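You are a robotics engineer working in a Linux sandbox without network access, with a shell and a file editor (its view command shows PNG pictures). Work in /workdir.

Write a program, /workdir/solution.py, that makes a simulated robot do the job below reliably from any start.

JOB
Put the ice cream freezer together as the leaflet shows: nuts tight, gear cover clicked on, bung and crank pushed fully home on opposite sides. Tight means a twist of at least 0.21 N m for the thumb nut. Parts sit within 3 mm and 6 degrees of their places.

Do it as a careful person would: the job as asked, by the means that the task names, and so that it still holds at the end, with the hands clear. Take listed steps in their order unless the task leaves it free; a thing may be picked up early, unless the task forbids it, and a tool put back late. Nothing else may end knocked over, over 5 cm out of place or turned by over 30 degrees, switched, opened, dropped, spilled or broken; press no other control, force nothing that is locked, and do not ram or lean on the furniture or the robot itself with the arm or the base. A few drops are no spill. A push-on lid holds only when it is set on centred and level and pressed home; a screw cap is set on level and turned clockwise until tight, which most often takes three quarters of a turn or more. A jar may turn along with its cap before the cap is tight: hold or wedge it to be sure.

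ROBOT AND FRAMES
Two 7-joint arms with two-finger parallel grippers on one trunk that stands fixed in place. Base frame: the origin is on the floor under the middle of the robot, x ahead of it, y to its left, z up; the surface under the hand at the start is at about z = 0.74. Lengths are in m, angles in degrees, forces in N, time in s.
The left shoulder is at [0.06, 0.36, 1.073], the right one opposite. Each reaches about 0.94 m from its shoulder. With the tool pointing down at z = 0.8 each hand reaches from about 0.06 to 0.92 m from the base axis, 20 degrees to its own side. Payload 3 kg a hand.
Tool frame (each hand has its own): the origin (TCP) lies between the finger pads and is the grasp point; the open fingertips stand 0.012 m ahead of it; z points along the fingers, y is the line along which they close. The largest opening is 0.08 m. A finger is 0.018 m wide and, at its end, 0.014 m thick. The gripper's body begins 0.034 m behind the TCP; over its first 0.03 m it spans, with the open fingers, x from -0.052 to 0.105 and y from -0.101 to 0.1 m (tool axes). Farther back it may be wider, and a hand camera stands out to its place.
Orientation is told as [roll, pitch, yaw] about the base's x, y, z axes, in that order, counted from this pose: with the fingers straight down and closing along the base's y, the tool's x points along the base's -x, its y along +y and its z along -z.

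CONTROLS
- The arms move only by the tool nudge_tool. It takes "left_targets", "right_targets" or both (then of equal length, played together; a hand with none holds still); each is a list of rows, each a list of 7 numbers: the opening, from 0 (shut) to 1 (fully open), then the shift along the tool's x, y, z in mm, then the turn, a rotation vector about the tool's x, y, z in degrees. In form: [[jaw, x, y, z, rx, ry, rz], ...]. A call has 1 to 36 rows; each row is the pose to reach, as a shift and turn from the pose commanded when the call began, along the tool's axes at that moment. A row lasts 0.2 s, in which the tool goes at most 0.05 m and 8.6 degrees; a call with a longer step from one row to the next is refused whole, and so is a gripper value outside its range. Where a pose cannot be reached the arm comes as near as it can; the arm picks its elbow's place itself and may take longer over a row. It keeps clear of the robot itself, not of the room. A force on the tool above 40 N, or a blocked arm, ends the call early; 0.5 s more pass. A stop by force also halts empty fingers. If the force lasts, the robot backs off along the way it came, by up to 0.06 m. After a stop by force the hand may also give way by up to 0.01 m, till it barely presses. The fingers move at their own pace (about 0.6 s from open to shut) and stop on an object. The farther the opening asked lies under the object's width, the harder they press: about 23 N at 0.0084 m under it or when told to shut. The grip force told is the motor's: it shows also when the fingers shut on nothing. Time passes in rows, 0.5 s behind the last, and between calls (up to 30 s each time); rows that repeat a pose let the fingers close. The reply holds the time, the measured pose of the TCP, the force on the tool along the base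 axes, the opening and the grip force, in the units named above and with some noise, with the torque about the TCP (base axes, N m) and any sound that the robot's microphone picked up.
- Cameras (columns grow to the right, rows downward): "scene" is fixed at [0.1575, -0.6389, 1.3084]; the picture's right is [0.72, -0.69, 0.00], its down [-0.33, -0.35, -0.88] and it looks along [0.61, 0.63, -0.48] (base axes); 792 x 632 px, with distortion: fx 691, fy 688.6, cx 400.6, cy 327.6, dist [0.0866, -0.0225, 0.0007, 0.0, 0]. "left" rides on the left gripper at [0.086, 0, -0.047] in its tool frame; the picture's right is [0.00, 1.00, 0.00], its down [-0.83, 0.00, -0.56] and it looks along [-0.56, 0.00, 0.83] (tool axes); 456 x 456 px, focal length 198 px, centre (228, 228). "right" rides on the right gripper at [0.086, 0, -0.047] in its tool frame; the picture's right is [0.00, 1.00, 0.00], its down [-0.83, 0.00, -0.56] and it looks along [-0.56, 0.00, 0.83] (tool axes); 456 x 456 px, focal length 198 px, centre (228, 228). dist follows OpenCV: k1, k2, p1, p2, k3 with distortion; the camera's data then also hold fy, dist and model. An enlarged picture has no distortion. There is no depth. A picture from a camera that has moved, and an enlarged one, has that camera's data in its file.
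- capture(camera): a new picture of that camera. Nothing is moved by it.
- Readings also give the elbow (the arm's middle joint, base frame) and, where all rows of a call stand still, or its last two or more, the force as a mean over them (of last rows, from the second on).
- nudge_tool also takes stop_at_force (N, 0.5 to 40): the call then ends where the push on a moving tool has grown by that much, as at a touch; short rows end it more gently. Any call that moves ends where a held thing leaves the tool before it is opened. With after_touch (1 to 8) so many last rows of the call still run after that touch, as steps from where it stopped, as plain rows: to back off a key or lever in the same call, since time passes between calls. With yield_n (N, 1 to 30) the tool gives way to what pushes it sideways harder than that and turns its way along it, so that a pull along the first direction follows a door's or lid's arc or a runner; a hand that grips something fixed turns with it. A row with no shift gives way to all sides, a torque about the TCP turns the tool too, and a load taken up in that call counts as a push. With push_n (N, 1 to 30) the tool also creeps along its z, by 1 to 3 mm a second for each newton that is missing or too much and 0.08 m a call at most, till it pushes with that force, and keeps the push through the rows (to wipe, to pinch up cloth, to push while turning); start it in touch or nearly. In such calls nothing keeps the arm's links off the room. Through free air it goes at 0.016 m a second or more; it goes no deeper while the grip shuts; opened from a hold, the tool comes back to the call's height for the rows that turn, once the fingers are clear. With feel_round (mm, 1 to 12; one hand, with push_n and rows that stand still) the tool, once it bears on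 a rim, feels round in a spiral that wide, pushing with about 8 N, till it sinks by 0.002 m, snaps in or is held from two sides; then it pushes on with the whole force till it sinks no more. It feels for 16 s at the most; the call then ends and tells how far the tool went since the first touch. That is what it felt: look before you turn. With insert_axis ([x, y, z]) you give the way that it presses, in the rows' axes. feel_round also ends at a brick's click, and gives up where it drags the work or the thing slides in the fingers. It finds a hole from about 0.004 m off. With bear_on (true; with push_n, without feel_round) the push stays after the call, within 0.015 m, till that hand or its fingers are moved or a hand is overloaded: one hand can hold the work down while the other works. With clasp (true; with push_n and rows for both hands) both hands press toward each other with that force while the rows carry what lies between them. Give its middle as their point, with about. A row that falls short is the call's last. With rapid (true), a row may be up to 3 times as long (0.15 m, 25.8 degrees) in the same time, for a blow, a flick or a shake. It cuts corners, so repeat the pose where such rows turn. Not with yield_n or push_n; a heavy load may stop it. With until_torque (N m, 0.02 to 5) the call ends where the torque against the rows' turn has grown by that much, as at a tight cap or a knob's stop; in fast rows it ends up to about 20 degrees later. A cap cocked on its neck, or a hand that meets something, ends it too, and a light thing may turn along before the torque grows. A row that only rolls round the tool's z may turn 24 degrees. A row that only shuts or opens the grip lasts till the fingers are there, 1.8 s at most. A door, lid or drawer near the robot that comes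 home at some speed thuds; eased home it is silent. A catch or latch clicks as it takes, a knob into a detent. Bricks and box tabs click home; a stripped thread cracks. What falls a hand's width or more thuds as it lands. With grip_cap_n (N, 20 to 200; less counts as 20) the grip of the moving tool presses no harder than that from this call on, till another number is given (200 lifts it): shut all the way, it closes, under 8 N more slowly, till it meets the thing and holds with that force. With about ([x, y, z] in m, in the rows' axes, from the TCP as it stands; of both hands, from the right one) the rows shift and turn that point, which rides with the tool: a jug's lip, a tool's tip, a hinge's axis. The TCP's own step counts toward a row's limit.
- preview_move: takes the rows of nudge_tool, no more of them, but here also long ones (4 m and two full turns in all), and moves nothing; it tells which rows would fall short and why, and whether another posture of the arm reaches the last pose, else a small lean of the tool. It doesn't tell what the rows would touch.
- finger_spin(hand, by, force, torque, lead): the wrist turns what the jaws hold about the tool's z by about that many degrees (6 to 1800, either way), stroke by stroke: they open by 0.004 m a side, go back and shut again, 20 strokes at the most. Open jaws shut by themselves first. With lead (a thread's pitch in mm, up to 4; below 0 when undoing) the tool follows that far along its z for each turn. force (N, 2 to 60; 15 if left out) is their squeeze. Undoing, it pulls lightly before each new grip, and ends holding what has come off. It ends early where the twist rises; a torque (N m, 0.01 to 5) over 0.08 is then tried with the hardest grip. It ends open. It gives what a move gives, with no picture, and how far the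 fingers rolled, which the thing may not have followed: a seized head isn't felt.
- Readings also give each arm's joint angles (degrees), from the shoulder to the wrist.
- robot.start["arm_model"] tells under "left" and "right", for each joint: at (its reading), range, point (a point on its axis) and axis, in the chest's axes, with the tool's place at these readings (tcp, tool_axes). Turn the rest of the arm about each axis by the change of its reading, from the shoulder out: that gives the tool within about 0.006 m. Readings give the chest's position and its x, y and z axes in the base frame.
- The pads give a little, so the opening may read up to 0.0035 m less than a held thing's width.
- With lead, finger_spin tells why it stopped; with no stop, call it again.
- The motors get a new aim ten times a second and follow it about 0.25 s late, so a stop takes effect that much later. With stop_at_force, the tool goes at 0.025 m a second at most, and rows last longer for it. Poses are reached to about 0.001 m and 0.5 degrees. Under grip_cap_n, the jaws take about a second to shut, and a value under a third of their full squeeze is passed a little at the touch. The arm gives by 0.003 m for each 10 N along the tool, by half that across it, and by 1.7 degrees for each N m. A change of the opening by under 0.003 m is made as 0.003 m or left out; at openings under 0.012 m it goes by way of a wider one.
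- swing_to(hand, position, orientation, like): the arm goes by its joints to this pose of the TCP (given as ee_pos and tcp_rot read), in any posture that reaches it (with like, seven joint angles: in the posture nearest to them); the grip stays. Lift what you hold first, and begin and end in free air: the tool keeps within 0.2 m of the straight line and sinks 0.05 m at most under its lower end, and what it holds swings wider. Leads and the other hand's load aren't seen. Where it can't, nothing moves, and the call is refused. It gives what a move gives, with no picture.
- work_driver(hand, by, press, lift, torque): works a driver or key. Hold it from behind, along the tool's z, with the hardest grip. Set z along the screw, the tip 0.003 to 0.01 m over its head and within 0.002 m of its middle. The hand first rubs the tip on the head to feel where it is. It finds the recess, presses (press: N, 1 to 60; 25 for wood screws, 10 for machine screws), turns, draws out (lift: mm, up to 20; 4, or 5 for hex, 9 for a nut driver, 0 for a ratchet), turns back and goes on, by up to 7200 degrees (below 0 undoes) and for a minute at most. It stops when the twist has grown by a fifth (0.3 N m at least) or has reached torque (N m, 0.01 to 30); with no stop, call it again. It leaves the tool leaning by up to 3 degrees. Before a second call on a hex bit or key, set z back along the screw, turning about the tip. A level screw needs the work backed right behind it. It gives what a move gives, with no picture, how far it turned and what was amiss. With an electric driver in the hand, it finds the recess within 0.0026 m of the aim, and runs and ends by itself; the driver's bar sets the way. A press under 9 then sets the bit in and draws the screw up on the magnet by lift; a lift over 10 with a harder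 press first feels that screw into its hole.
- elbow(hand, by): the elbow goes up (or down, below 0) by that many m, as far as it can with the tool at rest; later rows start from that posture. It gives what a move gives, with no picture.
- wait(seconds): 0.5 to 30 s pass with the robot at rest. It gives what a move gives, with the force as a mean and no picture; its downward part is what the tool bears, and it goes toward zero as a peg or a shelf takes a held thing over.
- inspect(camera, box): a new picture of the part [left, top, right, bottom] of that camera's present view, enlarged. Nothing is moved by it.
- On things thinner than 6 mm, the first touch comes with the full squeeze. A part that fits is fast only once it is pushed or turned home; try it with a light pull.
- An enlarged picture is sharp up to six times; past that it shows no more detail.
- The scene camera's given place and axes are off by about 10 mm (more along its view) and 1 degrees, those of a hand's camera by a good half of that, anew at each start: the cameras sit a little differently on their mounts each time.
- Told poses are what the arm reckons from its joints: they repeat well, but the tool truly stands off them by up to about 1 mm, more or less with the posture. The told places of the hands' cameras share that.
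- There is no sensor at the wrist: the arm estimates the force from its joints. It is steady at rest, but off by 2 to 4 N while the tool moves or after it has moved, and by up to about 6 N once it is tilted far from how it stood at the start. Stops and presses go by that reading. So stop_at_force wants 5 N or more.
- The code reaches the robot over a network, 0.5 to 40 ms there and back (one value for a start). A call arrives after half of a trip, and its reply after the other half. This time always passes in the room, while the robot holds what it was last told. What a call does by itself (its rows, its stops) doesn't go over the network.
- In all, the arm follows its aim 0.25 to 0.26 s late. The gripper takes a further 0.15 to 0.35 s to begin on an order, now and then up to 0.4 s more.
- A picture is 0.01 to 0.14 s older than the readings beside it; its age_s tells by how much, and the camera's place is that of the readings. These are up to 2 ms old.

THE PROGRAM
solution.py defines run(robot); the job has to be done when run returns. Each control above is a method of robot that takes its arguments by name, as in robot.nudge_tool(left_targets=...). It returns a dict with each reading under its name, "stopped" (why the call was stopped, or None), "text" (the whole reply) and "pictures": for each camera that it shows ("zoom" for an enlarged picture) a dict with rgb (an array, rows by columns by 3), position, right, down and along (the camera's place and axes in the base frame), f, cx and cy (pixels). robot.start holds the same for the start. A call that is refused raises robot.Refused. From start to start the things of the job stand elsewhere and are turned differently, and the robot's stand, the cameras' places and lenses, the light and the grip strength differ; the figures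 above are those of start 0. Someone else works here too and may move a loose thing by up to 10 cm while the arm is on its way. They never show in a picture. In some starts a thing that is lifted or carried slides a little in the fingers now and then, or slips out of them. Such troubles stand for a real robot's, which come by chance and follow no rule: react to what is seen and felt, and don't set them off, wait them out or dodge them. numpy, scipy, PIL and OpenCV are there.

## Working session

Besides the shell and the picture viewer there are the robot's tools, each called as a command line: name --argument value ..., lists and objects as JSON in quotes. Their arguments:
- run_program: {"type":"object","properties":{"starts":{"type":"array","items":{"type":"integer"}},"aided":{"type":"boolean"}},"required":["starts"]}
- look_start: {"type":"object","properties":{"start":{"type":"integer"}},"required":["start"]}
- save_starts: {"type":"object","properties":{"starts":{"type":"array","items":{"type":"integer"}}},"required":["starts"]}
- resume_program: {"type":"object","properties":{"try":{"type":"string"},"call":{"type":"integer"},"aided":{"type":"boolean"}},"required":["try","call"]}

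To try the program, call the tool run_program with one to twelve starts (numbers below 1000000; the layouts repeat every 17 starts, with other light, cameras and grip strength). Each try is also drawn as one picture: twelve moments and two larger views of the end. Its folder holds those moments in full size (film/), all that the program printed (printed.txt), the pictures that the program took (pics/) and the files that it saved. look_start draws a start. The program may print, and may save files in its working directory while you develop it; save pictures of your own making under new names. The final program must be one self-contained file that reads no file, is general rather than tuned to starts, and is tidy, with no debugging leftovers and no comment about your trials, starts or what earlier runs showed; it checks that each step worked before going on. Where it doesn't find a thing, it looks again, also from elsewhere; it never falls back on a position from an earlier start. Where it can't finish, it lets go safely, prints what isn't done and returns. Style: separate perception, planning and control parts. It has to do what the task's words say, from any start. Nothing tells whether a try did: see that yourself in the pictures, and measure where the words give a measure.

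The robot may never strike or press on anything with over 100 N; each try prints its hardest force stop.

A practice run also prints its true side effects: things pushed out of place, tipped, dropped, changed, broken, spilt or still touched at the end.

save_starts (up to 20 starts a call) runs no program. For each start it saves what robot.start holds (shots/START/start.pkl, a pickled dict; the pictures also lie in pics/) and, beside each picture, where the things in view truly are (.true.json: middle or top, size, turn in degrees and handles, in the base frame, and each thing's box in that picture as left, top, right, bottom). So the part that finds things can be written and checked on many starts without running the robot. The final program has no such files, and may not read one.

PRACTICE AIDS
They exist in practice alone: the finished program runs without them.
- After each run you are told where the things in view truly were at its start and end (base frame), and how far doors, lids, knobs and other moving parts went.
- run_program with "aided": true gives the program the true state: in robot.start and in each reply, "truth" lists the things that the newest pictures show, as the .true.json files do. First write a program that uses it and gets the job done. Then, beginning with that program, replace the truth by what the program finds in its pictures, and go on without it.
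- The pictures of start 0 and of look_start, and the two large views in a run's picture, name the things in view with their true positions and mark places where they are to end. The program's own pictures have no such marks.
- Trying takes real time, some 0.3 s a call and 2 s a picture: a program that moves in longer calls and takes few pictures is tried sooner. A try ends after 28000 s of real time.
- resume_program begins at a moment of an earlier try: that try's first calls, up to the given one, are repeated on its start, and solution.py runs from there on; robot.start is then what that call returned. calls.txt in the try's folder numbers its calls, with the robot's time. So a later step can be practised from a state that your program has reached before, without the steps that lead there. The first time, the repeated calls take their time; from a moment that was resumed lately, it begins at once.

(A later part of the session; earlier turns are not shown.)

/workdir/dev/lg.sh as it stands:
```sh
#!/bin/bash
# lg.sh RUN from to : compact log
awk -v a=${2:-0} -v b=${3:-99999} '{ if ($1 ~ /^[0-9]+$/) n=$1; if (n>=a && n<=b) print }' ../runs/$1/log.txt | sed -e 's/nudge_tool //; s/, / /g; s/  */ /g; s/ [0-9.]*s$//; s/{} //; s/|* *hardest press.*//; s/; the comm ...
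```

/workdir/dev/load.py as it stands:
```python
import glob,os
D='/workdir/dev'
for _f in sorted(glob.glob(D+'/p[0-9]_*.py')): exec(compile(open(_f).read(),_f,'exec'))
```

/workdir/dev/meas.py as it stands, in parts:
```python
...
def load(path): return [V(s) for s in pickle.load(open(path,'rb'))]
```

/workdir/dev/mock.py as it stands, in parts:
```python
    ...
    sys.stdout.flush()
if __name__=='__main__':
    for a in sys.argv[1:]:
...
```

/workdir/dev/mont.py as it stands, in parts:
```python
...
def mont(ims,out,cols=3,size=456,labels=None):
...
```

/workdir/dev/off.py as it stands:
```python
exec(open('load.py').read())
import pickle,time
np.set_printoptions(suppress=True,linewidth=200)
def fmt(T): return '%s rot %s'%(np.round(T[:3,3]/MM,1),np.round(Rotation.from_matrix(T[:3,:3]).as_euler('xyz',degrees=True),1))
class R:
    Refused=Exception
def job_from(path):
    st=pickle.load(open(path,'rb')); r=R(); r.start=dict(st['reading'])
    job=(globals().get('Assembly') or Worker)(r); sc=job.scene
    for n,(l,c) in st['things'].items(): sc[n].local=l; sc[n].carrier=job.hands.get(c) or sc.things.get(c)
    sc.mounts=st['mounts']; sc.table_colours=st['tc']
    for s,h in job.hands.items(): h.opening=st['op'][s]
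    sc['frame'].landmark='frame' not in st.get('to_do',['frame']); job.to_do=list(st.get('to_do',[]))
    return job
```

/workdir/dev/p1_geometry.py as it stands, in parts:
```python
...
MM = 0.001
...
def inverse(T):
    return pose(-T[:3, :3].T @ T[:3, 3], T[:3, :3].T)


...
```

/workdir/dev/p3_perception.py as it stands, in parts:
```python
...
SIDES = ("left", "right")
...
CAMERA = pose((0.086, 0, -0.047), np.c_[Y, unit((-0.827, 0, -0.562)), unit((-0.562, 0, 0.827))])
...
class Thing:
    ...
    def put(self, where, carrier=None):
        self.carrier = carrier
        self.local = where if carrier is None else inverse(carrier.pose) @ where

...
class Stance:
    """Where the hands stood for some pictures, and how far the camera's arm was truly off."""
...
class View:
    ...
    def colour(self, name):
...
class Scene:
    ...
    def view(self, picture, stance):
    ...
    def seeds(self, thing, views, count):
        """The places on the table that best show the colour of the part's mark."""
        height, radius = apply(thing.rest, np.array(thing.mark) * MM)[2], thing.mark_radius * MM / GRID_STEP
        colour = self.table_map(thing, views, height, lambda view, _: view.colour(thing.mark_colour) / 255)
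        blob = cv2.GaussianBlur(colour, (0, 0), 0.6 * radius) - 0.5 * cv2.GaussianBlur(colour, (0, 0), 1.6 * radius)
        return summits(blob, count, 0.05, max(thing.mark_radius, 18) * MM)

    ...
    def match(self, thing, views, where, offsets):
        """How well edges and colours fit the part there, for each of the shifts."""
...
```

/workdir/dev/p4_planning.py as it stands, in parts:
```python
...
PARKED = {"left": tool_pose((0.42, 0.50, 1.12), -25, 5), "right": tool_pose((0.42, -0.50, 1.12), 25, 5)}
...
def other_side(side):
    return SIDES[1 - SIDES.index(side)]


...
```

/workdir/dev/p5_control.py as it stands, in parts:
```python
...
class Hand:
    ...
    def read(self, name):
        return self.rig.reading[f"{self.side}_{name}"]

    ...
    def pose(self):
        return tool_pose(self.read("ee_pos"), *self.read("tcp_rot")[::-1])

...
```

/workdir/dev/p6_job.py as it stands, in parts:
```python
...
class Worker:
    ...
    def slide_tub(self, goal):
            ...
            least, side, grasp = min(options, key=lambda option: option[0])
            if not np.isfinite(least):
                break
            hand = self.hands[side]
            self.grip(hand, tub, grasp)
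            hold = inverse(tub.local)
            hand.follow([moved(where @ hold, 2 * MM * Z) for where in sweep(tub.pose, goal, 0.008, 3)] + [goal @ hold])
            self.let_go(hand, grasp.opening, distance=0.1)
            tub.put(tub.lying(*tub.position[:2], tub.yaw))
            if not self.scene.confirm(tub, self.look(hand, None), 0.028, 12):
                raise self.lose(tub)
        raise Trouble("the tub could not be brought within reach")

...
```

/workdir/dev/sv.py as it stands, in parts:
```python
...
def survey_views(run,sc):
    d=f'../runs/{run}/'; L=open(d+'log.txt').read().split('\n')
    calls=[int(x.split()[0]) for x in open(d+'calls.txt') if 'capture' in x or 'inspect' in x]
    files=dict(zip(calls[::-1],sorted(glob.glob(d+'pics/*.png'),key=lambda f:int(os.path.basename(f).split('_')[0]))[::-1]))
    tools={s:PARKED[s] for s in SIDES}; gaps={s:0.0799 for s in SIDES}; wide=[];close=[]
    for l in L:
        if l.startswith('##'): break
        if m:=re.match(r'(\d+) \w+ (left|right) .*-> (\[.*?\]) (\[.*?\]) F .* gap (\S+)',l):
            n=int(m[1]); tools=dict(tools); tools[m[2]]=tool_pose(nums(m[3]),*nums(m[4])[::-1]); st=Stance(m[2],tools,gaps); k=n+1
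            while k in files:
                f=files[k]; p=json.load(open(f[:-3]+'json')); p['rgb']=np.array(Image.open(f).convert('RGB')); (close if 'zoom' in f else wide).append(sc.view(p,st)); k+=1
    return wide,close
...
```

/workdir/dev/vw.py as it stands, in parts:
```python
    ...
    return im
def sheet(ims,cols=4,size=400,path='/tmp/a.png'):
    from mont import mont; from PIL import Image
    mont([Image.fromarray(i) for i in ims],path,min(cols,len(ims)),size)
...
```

```bash
cd /workdir/dev; ./lg.sh 043_start59 456 530 250 | grep -v "^# " | awk '/elbow/{print prev; print; next} {prev=$0}' | cut -c1-260; ./lg.sh 042_start63 40 110 220 | grep -v "^ "| grep "#"
```

```text
457 elbow left 0 {'hand': 'left' 'by': 0.2} -> [0.6653 0.0587 1.0458] [0.1 0.0 -45.1] F [-0.4 1.2 -2.2] J [13 24 16] gap 0.0605 0 t 886.2 left hand out of reach approached as far as the arm can: row 1
458 left 18 [0.8 485.7 137.9 -74.0 1.0 5.0 -20.1] -> [0.4201 0.5002 1.1205] [0.1 4.8 -25.0] F [1.0 0.0 -1.3] J [-11 -29 -8] gap 0.0605 0 t 890.4
459 elbow right 0 {'hand': 'right' 'by': 0.2} -> [0.4183 -0.4989 1.1209] [-0.2 4.9 24.9] F [-0.6 -0.4 -3.0] J [-10 -29 -8] gap 0.0725 0 t 892.5 right hand out of reach approached as far as the arm can: row 1
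# agree second nut [0.95 0.96] left [ 0.5 -0.1 13.6] rot [-179.6 -0.3 135.1] v8
## [47] set_down second nut [630. 240. 740.] rot [0. 0. 0.]
# agree second nut [0.1 0.52] NO [621.2 248.7 740. ] rot [ 0. 0. -0.] v9
## [53] TROUBLE the second nut is not where it should be ['plan' 'bring_tub' 'set_aside' 'set_down' 'lose']
## [53] checkpoint recover_53
## [56] checkpoint bung_56
## [60] suspects second nut [[536.0 714.0]] near [630. 240.]
# agree second nut [0.19 0.47] NO [507.2 721.3 751.7] rot [ 0.9 75.6 -0. ] v10
## [65] identify second nut [536. 714.] None 
## [67] suspects second nut [[624.0 194.0] [596.0 258.0]] near [630. 240.]
# agree second nut [0.61 0.54] [631.1 184.8 756.8] rot [179.7 84.9 -4. ] v12
## [72] identify second nut [624. 194.] [631.1 184.8 756.8] rot [179.7 84.9 -4. ] tumbled
## [72] grip tub left [723.9 119. 890. ] rot [180. 0. 50.1]
# agree tub [0.83 0.9 ] [788.4 64.6 740. ] rot [ 0. -0. -85.] v14
# agree tub [0.85 0.89] [697. 75.2 740. ] rot [ -0. 0. -61.] v15
## [83] TROUBLE the bung is not where it should be ['_run_module_as_main' '_run_code' 'fit' 'plan' 'lose']
## [83] TROUBLE no grasp serves for the bung ['_run_module_as_main' '_run_code' 'fit' 'plan']
## [83] checkpoint recover_83
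## [85] checkpoint bung_85
## [89] suspects bung [[832.0 -522.0] [884.0 -522.0]] near [1015. 36.]
# agree bung [0.24 0.1 ] NO [ 830.8 -536.1 739.7] rot [-7. 0.4 90.1] v16
## [95] identify bung [ 832. -522.] None 
# agree bung [0.1 0. ] NO [ 873.3 -532.4 741.2] rot [-5.9 -0.3 24.5] v18
## [99] identify bung [ 884. -522.] None 
## [102] suspects bung [[832.0 -522.0] [884.0 -522.0]] near [1015. 36.]
## [105] suspects bung [] near [1015. 36.]
## [107] suspects bung [] near [1015. 36.]
## [109] suspects bung [] near [1015. 36.]
## [109] TROUBLE the bung was not found ['_run_module_as_main' '_run_code' 'fit' 'find_lost' 'search']
## [109] checkpoint recover_109
## [110] checkpoint bung_110
```

```bash
cd /workdir/dev; grep "## .* find " ../runs/042_start63/log.txt | head -14; echo; grep -h "## .* find bung" ../runs/04*/log.txt ../runs/033*/log.txt | cut -c1-120; ls ../runs/042_start63/pics | head -14
```

```text
## [20] find frame 6 [ 775.6 -115.7  740. ] rot [ -0.   -0.  -90.2] [0.72 0.84]
## [20] find cover 6 [ 823.7 -314.3  740. ] rot [-0. -0.  0.] [0.75 0.82]
## [20] find crank 6 [ 643.8 -132.2  752. ] rot [  90.     0.  -102.8] [0.84 0.79]
## [20] find block 6 [879.5 456.5 740. ] rot [ 0.  -0.   8.9] [0.77 0.54]
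## [20] find can 6 [793.3 277.8 740. ] rot [-0.  0.  0.] [0.78 0.78]
## [20] find lid 6 [657.3 346.4 740. ] rot [0. 0. 0.] [0.72 0.8 ]
## [20] find gear 6 [767.1 489.4 740. ] rot [-0.   0.  12.4] [0.72 0.82]
## [20] find bung 6 [1017.6   33.7  740. ] rot [ -0.   -0.  110.8] [0.48 0.48]
## [20] find first nut 6 [591.1  76.5 740. ] rot [ 0. -0.  0.] [0.89 0.77]
## [20] find second nut 6 [621.5 128.3 740. ] rot [ 0. -0. -0.] [0.79 0.64]

## [20] find bung 6 [600.3 289.3 740. ] rot [  0.    0.  -98.3] [0.73 0.86]
## [20] find bung 6 [594.5 245.6 740. ] rot [ -0.   -0.  -80.2] [0.77 0.88]
## [20] find bung 6 [587.2 189.6 740. ] rot [  0.   -0.  -66.1] [0.79 0.84]
## [20] find bung 6 [561.4 251.1 740. ] rot [  0.   -0.  -98.9] [0.73 0.87]
## [20] find bung 6 [614.5 134.  740. ] rot [ -0.    0.  -73.2] [0.73 0.84]
## [20] find bung 6 [560.4 252.6 740. ] rot [  0.    0.  -92.7] [0.55 0.8 ]
## [20] find bung 6 [1017.6   33.7  740. ] rot [ -0.   -0.  110.8] [0.48 0.48]
## [20] find bung 6 [558.3 244.8 740. ] rot [   0.    -0.  -106.2] [0.71 0.84]
## [20] find bung 6 [568.  257.5 740. ] rot [ -0.   -0.  -77.2] [0.78 0.87]
## [20] find bung 6 [561.2 140.1 740. ] rot [  0.   -0.  -66.1] [0.77 0.85]
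## [20] find bung 6 [564.  262.3 740. ] rot [  0.    0.  -66.7] [0.62 0.69]
## [20] find bung 6 [583.2 292.8 740. ] rot [ -0.  -0. -79.] [0.72 0.87]
## [20] find bung 6 [613.6 132.5 740. ] rot [ -0.   -0.  -73.7] [0.68 0.84]
## [20] find bung 6 [561.4 263.  740. ] rot [  0.    0.  -72.6] [0.53 0.69]
## [20] find bung 6 [583.9 290.4 740. ] rot [ -0.    0.  -79.3] [0.79 0.9 ]
## [20] find bung 6 [592.2 223.1 740. ] rot [ -0.   -0.  -91.6] [0.79 0.85]
## [20] find bung 6 [639.9 235.6 740. ] rot [   0.     0.  -120.6] [0.49 0.77]
## [20] find bung 6 [596.8 152.4 740. ] rot [  0.   -0.  -83.2] [0.78 0.84]
## [20] find bung 6 [599.5 236.5 740. ] rot [  -0.     0.  -120.6] [0.75 0.83]
## [20] find bung 6 [689.4 259.6 740. ] rot [   0.     0.  -117.8] [0.76 0.84]
000_left.json
000_left.png
000_right.json
000_right.png
000_scene.json
000_scene.png
004_left.json
004_left.png
005_zoom.json
005_zoom.png
007_left.json
007_left.png
008_zoom.json
008_zoom.png
```

```bash
cd /workdir/dev; ./lg.sh 042_start66 38 52 240 | grep -v "^ "; echo ......; ./lg.sh 042_start66 325 360 200 | grep -v "^ " | head -40
```

```text
38 left 15 [0.6 -14.5 256.9 -120.3 0.1 0.6 45.0] -> [0.6239 0.1373 0.9313] [0.1 -0.1 -45.1] F [-0.2 0.6 -0.3] Tz 0.08 gap 0.0464 0 t 95.5
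39 left 5 [0.6 1.1 -0.6 107.8 0.1 0.1 -0.1] {'stop_at_force': 15} -> [0.6233 0.1374 0.8234] [0.1 -0.1 -45.0] F [-0.1 0.5 -0.2] Tz 0.03 gap 0.0464 0 t 100.4
# agree second nut [0.96 0.96] [623.9 138.1 740. ] rot [ 0. -0. -0.] v7
41 left 2 [0.6 0.1 0.9 34.9 0.1 0.1 0.0] -> [0.6241 0.1385 0.7886] [0.1 0.1 -45.0] F [-0.7 -0.2 0.7] Tz 0.14 gap 0.0464 0 t 101.3
42 left 2 [0.6 -0.2 -0.4 27.1 0.1 -0.1 -0.0] {'stop_at_force': 10} -> [0.623 0.1379 0.7613] [0.0 0.1 -45.0] F [-0.2 2.0 -0.2] Tz 0.12 gap 0.0464 0 t 102.9
43 left 1 [0.6 -0.5 0.8 7.8 -0.0 -0.1 0.0] {'stop_at_force': 10} -> [0.6243 0.1382 0.7534] [0.0 0.1 -45.0] F [0.1 -0.6 0.3] Tz 0.11 gap 0.0464 0 t 103.8
44 left 2 [0.0 0.0 0.0 0.0 0.0 0.0 0.0] -> [0.6242 0.1382 0.7533] [0.0 0.1 -45.0] F [0.2 -0.5 0.4] Tz 0.11 gap 0.0274 24 t 105.1
45 left 3 [0.0 0.0 0.0 -10.0 0.0 0.0 0.0] -> [0.6243 0.1382 0.7635] [0.0 0.1 -45.0] F [0.6 1.0 -0.3] Tz -0.12 gap 0.0274 24 t 106.2
46 left 3 [0.0 0.0 0.0 -20.0 0.0 0.0 0.0] -> [0.624 0.1382 0.7834] [0.0 0.1 -45.0] F [0.6 0.2 -0.6] Tz 0.01 gap 0.0274 24 t 107.3
# agree second nut [0.96 0.95] left [ 0.9 0.4 12.4] rot [-179.6 -0.2 135.1] v8
## [47] set_down second nut [610. 240. 740.] rot [ 0. 0. -0.]
48 left 4 [0.0 81.1 61.7 6.1 0.1 -0.5 -0.1] -> [0.6107 0.2385 0.7772] [-0.5 -0.4 -45.0] F [0.8 -0.9 0.0] Tz 0.05 gap 0.0274 24 t 108.7
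49 left 2 [0.0 0.9 0.4 25.2 -0.4 -0.0 -0.1] {'stop_at_force': 8} -> [0.6104 0.2395 0.753] [0.0 -0.8 -45.1] F [0.2 0.5 2.3] Tz 0.19 gap 0.0274 24 t 110.3
50 left 2 [0.6 0.0 0.0 0.0 0.0 0.0 0.0] -> [0.6103 0.2394 0.7525] [0.0 -0.8 -45.1] F [-0.2 -0.3 0.0] Tz 0.0 gap 0.0473 0 t 111.2 stopped in row 1 (left hand): the force on the tool passed its limit at 40 N (the readings are from after the s
## [50] TROUBLE the left hand was stopped: stopped in row 1 (left hand): the force on the tool passed its limit at 40 N (the readings are from after the stop); the commanded pose is now the measured one ['set_aside' 'set_down' 'let_go' 'set
## [50] checkpoint recover_50
51 wait right 0 {'seconds': 1} -> [0.4218 -0.5006 1.1204] [0.2 5.0 25.1] F [0.8 -0.9 0.4] Tz 0.06 gap 0.08 0 t 112.8 stops so far: 1 the hardest at 40 N
52 left 2 [0.7 0.0 0.0 0.0 0.0 0.0 0.0] -> [0.6103 0.2394 0.7525] [0.0 -0.8 -45.1] F [-0.4 0.0 -0.5] Tz 0.01 gap 0.0562 0 t 114.1 stops so far: 1 the hardest at 40 N
......
325 right 2 [0.5 0.0 -0.0 -15.0 0.0 0.0 0.0] -> [0.7457 -0.0161 0.9608] [-0.1 0.0 -28.9] F [0.8 1.2 0.7] Tz 0.18 gap 0.0401 0 t 604.3 stops so far: 1 the hardest at 40 N
326 right 3 [0.5 0.0 -0.1 -45.0 0.0 0.0 0.0] -> [0.7453 -0.0162 1.0048] [-0.1 0.0 -28.9] F [-0.4 0.6 0.2] Tz 0.14 gap 0.0401 0 t 605.4 stops so far: 1 the hardest at 40 N
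327 right 4 [0.8 40.4 1.3 -24.5 0.1 -20.0 1.1] -> [0.7115 0.0035 1.0294] [0.5 -19.7 -30.0] F [0.8 0.7 0.8] Tz 0.21 gap 0.06 0 t 607.7 stops so far: 1 the hardest at 40 N
# agree tub [0.83 0.84] [669.3 56.2 740.5] rot [ -0.1 -0. -133.8] v93
# agree first nut [0.91 0.93] tub [ -0.3 104.6 187.8] rot [ -0.4 -0.2 164.9] v95
## [329] DONE first nut [ -0.3 104.6 187.8] rot [ -0.4 -0.2 164.9] short -0.2 clicks 0
## [329] checkpoint secondnut_329
## [329] grip second nut left [610.1 240.4 754. ] rot [179.9 0.4 134.8]
330 right 21 [0.8 -29.9 -581.0 -90.6 -6.6 23.0 -54.8] -> [0.4177 -0.4977 1.1232] [-0.3 5.1 24.5] F [-0.1 0.6 0.4] Tz 0.2 gap 0.06 0 t 613.2 stops so far: 1 the hardest at 40 N
331 left 6 [0.6 -112.6 -56.5 99.1 -0.5 -1.9 7.4] -> [0.4881 0.4043 1.0106] [0.4 2.9 -32.6] F [0.7 -0.5 -0.3] Tz 0.04 gap 0.0477 0 t 615.0 stops so far: 1 the hardest at 40 N
332 left 10 [0.6 -200.3 -73.6 176.1 0.0 -3.3 12.6] {'stop_at_force': 15} -> [0.6104 0.2406 0.8245] [-0.2 -0.6 -44.8] F [-0.4 0.3 -0.6] Tz 0.05 gap 0.0477 0 t 626.6 stops so far: 1 the hardest at 40 N
# agree second nut [0.96 0.96] [609.8 240.1 740.5] rot [-0.2 -0.3 -0.2] v97
334 left 2 [0.6 0.5 -0.7 35.5 -0.3 0.2 0.4] -> [0.6097 0.2404 0.7894] [0.2 -0.2 -45.1] F [-0.8 0.7 -1.3] Tz -0.02 gap 0.0477 0 t 627.6 stops so far: 1 the hardest at 40 N
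335 left 2 [0.6 -0.1 -0.3 27.4 0.1 -0.2 0.1] {'stop_at_force': 10} -> [0.6135 0.2381 0.7684] [0.4 -1.0 -45.5] F [0.3 0.9 0.0] Tz -0.01 gap 0.0477 0 t 629.2 the left forearm leant on something up to 36
336 left 1 [0.6 4.4 -1.4 14.3 0.3 0.6 -0.3] {'stop_at_force': 10} -> [0.614 0.2378 0.7686] [0.5 -1.3 -45.5] F [0.3 0.7 0.1] Tz 0.1 gap 0.0477 0 t 630.0 stopped in row 1 (left hand): the arm was blocke
337 left 2 [0.6 -0.3 0.1 -15.0 0.0 0.0 0.0] -> [0.6141 0.2381 0.7822] [0.5 -1.2 -45.5] F [1.9 0.4 -1.6] Tz -0.14 gap 0.0477 0 t 630.9 the left forearm leant on something up to 14 N 
338 left 3 [0.6 -0.9 0.4 -45.0 0.0 0.0 0.0] -> [0.6141 0.2383 0.8272] [0.5 -1.2 -45.4] F [-0.6 0.8 -1.0] Tz -0.06 gap 0.0477 0 t 632.0
## [338] TROUBLE the second nut is not where it should be ['fit' 'insert' 'pick_up' 'grip' 'lose']
## [338] checkpoint recover_338
339 wait right 0 {'seconds': 1} -> [0.4178 -0.4978 1.1235] [-0.3 5.2 24.5] F [-0.1 0.4 2.3] Tz 0.17 gap 0.06 0 t 633.5
340 left 2 [0.7 0.0 0.0 0.0 0.0 0.0 0.0] -> [0.6141 0.2381 0.8274] [0.5 -1.2 -45.4] F [0.0 0.6 -1.3] Tz -0.06 gap 0.0597 0 t 634.9
341 left 7 [0.7 -3.6 1.5 -172.6 0.0 0.0 0.0] -> [0.6148 0.2379 1.0008] [0.5 -1.2 -45.5] F [1.1 -0.4 -1.2] Tz -0.07 gap 0.0597 0 t 636.8
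342 right 2 [0.9 0.0 0.0 0.0 0.0 0.0 0.0] -> [0.4176 -0.4978 1.1236] [-0.3 5.2 24.5] F [0.4 0.9 0.5] Tz 0.13 gap 0.072 0 t 638.1
## [342] checkpoint secondnut_342
343 left 6 [1.0 10.0 76.5 -119.1 0.7 1.1 24.6] -> [0.6603 0.3002 1.1194] [-0.3 0.3 -70.4] F [0.4 -0.2 0.1] Tz 0.01 gap 0.0796 0 t 639.9
345 left 15 [1.0 -169.7 -60.7 -1.2 10.2 5.9 -115.0] -> [0.6608 0.1194 1.1207] [0.0 9.8 45.6] F [0.7 -0.3 0.0] Tz 0.06 gap 0.0796 0 t 643.5
## [346] suspects second nut [[608.0 238.0] [640.0 254.0]] near [610. 240.]
347 left 5 [0.8 -18.7 57.1 113.9 1.0 -5.2 -7.6] -> [0.6202 0.1585 1.0053] [-0.4 4.7 53.0] F [0.0 -0.2 -0.7] Tz -0.03 gap 0.0597 0 t 645.5
348 left 4 [0.8 -13.6 52.0 101.6 -0.1 -4.7 -7.0] {'stop_at_force': 15} -> [0.5822 0.1937 0.9028] [0.2 0.2 60.0] F [0.1 -0.2 -1.0] Tz 0.02 gap 0.0597 0 t 650.6
350 left 12 [0.8 -37.9 49.5 -39.8 0.0 -0.3 75.0] -> [0.5578 0.2505 0.9426] [0.0 0.1 -15.1] F [2.2 0.5 -0.1] Tz 0.0 gap 0.0597 0 t 653.8
351 left 2 [0.8 -0.5 0.9 40.0 0.0 -0.1 -0.1] {'stop_at_force': 15} -> [0.5589 0.2522 0.9028] [-0.1 0.1 -15.1] F [-0.3 0.8 0.0] Tz 0.12 gap 0.0597 0 t 655.9
# agree second nut [0.98 0.97] [609.8 239.6 740. ] rot [ 0. 0. -3.7] v98
## [352] identify second nut [608. 238.] [609.8 239.6 740. ] rot [ 0. 0. -3.7] 
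## [352] grip second nut left [609.8 239.6 753.5] rot [180. 0. 101.3]
353 left 9 [0.6 -52.5 1.2 79.2 -0.1 -0.0 63.6] {'stop_at_force': 15} -> [0.6102 0.2393 0.8233] [0.2 0.3 -78.5] F [0.1 0.3 -1.2] Tz 0.05 gap 0.0477 0 t 661.2
# agree second nut [0.96 0.95] [610.4 239.8 740. ] rot [ 0. 0. -3.7] v100
355 left 2 [0.6 0.3 0.2 34.8 0.2 -0.3 0.2] -> [0.6105 0.2401 0.7883] [0.1 -0.1 -78.8] F [0.3 0.7 -0.6] Tz -0.08 gap 0.0477 0 t 662.3
356 left 2 [0.6 -0.2 -0.2 26.8 0.1 0.1 -0.1] {'stop_at_force': 10} -> [0.6135 0.2387 0.7678] [0.6 -0.7 -78.6] F [0.4 0.8 -0.5] Tz 0.06 gap 0.0477 0 t 664.1 stopped in row 2 (left hand): the arm was bl
357 left 2 [0.6 -0.2 0.2 -15.0 0.0 0.0 0.0] -> [0.6127 0.2384 0.7817] [0.5 -0.6 -78.7] F [0.3 0.3 -1.4] Tz 0.03 gap 0.0477 0 t 665.1 the left forearm leant on something up to 7 N 
358 left 3 [0.6 -0.5 0.4 -45.0 0.0 0.0 0.0] -> [0.613 0.2381 0.8262] [0.5 -0.6 -78.7] F [-0.6 1.0 -1.0] Tz -0.15 gap 0.0477 0 t 666.2
```

```bash
cd /workdir/dev; export OMP_NUM_THREADS=1; python3 - <<'E'
import pickle,glob,re,numpy as np
for f in ('secondnut_329','recover_338','recover_358'):
    R=pickle.load(open(f'../runs/042_start66/ck_{f}.pkl','rb'))['reading']; print(f,np.round(R['left_joint angles']).astype(int),R['left_ee_pos'],R['left_elbow'])
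E
grep -h "## \[20\] find" ../runs/04*/log.txt ../runs/03[23]*/log.txt | python3 -c "
import sys,re,collections
d=collections.defaultdict(list)
for l in sys.stdin:
    m=re.match(r'## \[20\] find (.*?) 6 (.*)',l); a=re.findall(r'\[([\d. ]+)\]\s*$',l)
    d[m[1]].append(tuple(map(float,a[0].split())) if a else (0,0))
for k,v in d.items(): print(k,[(round(a+.5*b,2),a,b) for a,b in sorted(v,key=lambda x:x[0]+.5*x[1])[:4]])
"
cat > t12.py <<'E'
exec(open('off.py').read())
import json
from PIL import Image
def survey_views(run):
    d=f'../runs/{run}/'; job=job_from(glob.glob(d+'ck_bung_20.pkl')[0]); sc=job.scene; views=[]
    for f in sorted(glob.glob(d+'pics/0[0-2]*_left.json')+glob.glob(d+'pics/0[0-2]*_right.json'))[2:8]:
        side=f.split('_')[-1][:-5]; p=json.load(open(f)); p['rgb']=np.array(Image.open(f[:-4]+'png').convert('RGB'))
        tool=pose(p['position'],np.c_[p['right'],p['down'],p['along']])@inverse(CAMERA)
        views.append(sc.view(p,Stance(side,{side:tool,other_side(side):PARKED[other_side(side)]},{s:.08 for s in SIDES})))
    return sc,views
if __name__=='__main__':
    sc,views=survey_views('042_start63'); b=sc['bung']; b.put(None)
    for n in('first nut','second nut'): sc[n].put(None)
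    print(np.round(np.array(sc.seeds(b,views,10))/MM).tolist())
    from mont import mont
    mont([Image.fromarray(v.rgb) for v in views]+[Image.fromarray(v.colour('wood')).convert('RGB') for v in views],'/tmp/a.png',6,300)
E
python3 t12.py
```

```text
secondnut_329 [-65 -38  38 139  19  76 -64] [0.4175, 0.4992, 1.1191] [0.046, 0.209, 1.3622]
recover_338 [-123  -35  137  122   41   37  -61] [0.6141, 0.2383, 0.8272] [0.2339, 0.198, 1.296]
recover_358 [-122  -36  136  122   42   38  -95] [0.613, 0.2381, 0.8262] [0.2329, 0.1932, 1.2942]
frame [(0.0, 0, 0), (0.0, 0, 0), (0.9, 0.51, 0.78), (0.91, 0.52, 0.78)]
cover [(0.96, 0.57, 0.78), (1.0, 0.61, 0.78), (1.03, 0.63, 0.8), (1.09, 0.68, 0.83)]
crank [(0.9, 0.58, 0.64), (0.94, 0.6, 0.67), (0.96, 0.62, 0.68), (0.97, 0.59, 0.76)]
block [(0.89, 0.54, 0.7), (0.89, 0.54, 0.7), (0.97, 0.62, 0.7), (1.01, 0.55, 0.91)]
can [(1.0, 0.56, 0.87), (1.08, 0.65, 0.86), (1.08, 0.63, 0.9), (1.11, 0.68, 0.87)]
lid [(0.88, 0.44, 0.88), (0.92, 0.48, 0.87), (1.05, 0.61, 0.89), (1.09, 0.65, 0.88)]
gear [(0.93, 0.52, 0.81), (0.94, 0.57, 0.74), (0.95, 0.57, 0.77), (0.97, 0.62, 0.71)]
bung [(0.72, 0.48, 0.48), (0.88, 0.51, 0.73), (0.88, 0.53, 0.69), (0.88, 0.49, 0.77)]
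first nut [(0.93, 0.53, 0.79), (1.07, 0.69, 0.77), (1.09, 0.71, 0.77), (1.1, 0.75, 0.71)]
second nut [(0.77, 0.41, 0.73), (1.0, 0.63, 0.74), (1.0, 0.6, 0.8), (1.02, 0.63, 0.79)]
[[1012.0, -90.0], [996.0, -198.0], [1016.0, 26.0], [1016.0, -206.0], [1028.0, 10.0], [1032.0, -90.0], [1012.0, -186.0], [988.0, -306.0], [1000.0, -218.0], [992.0, -178.0]]
```

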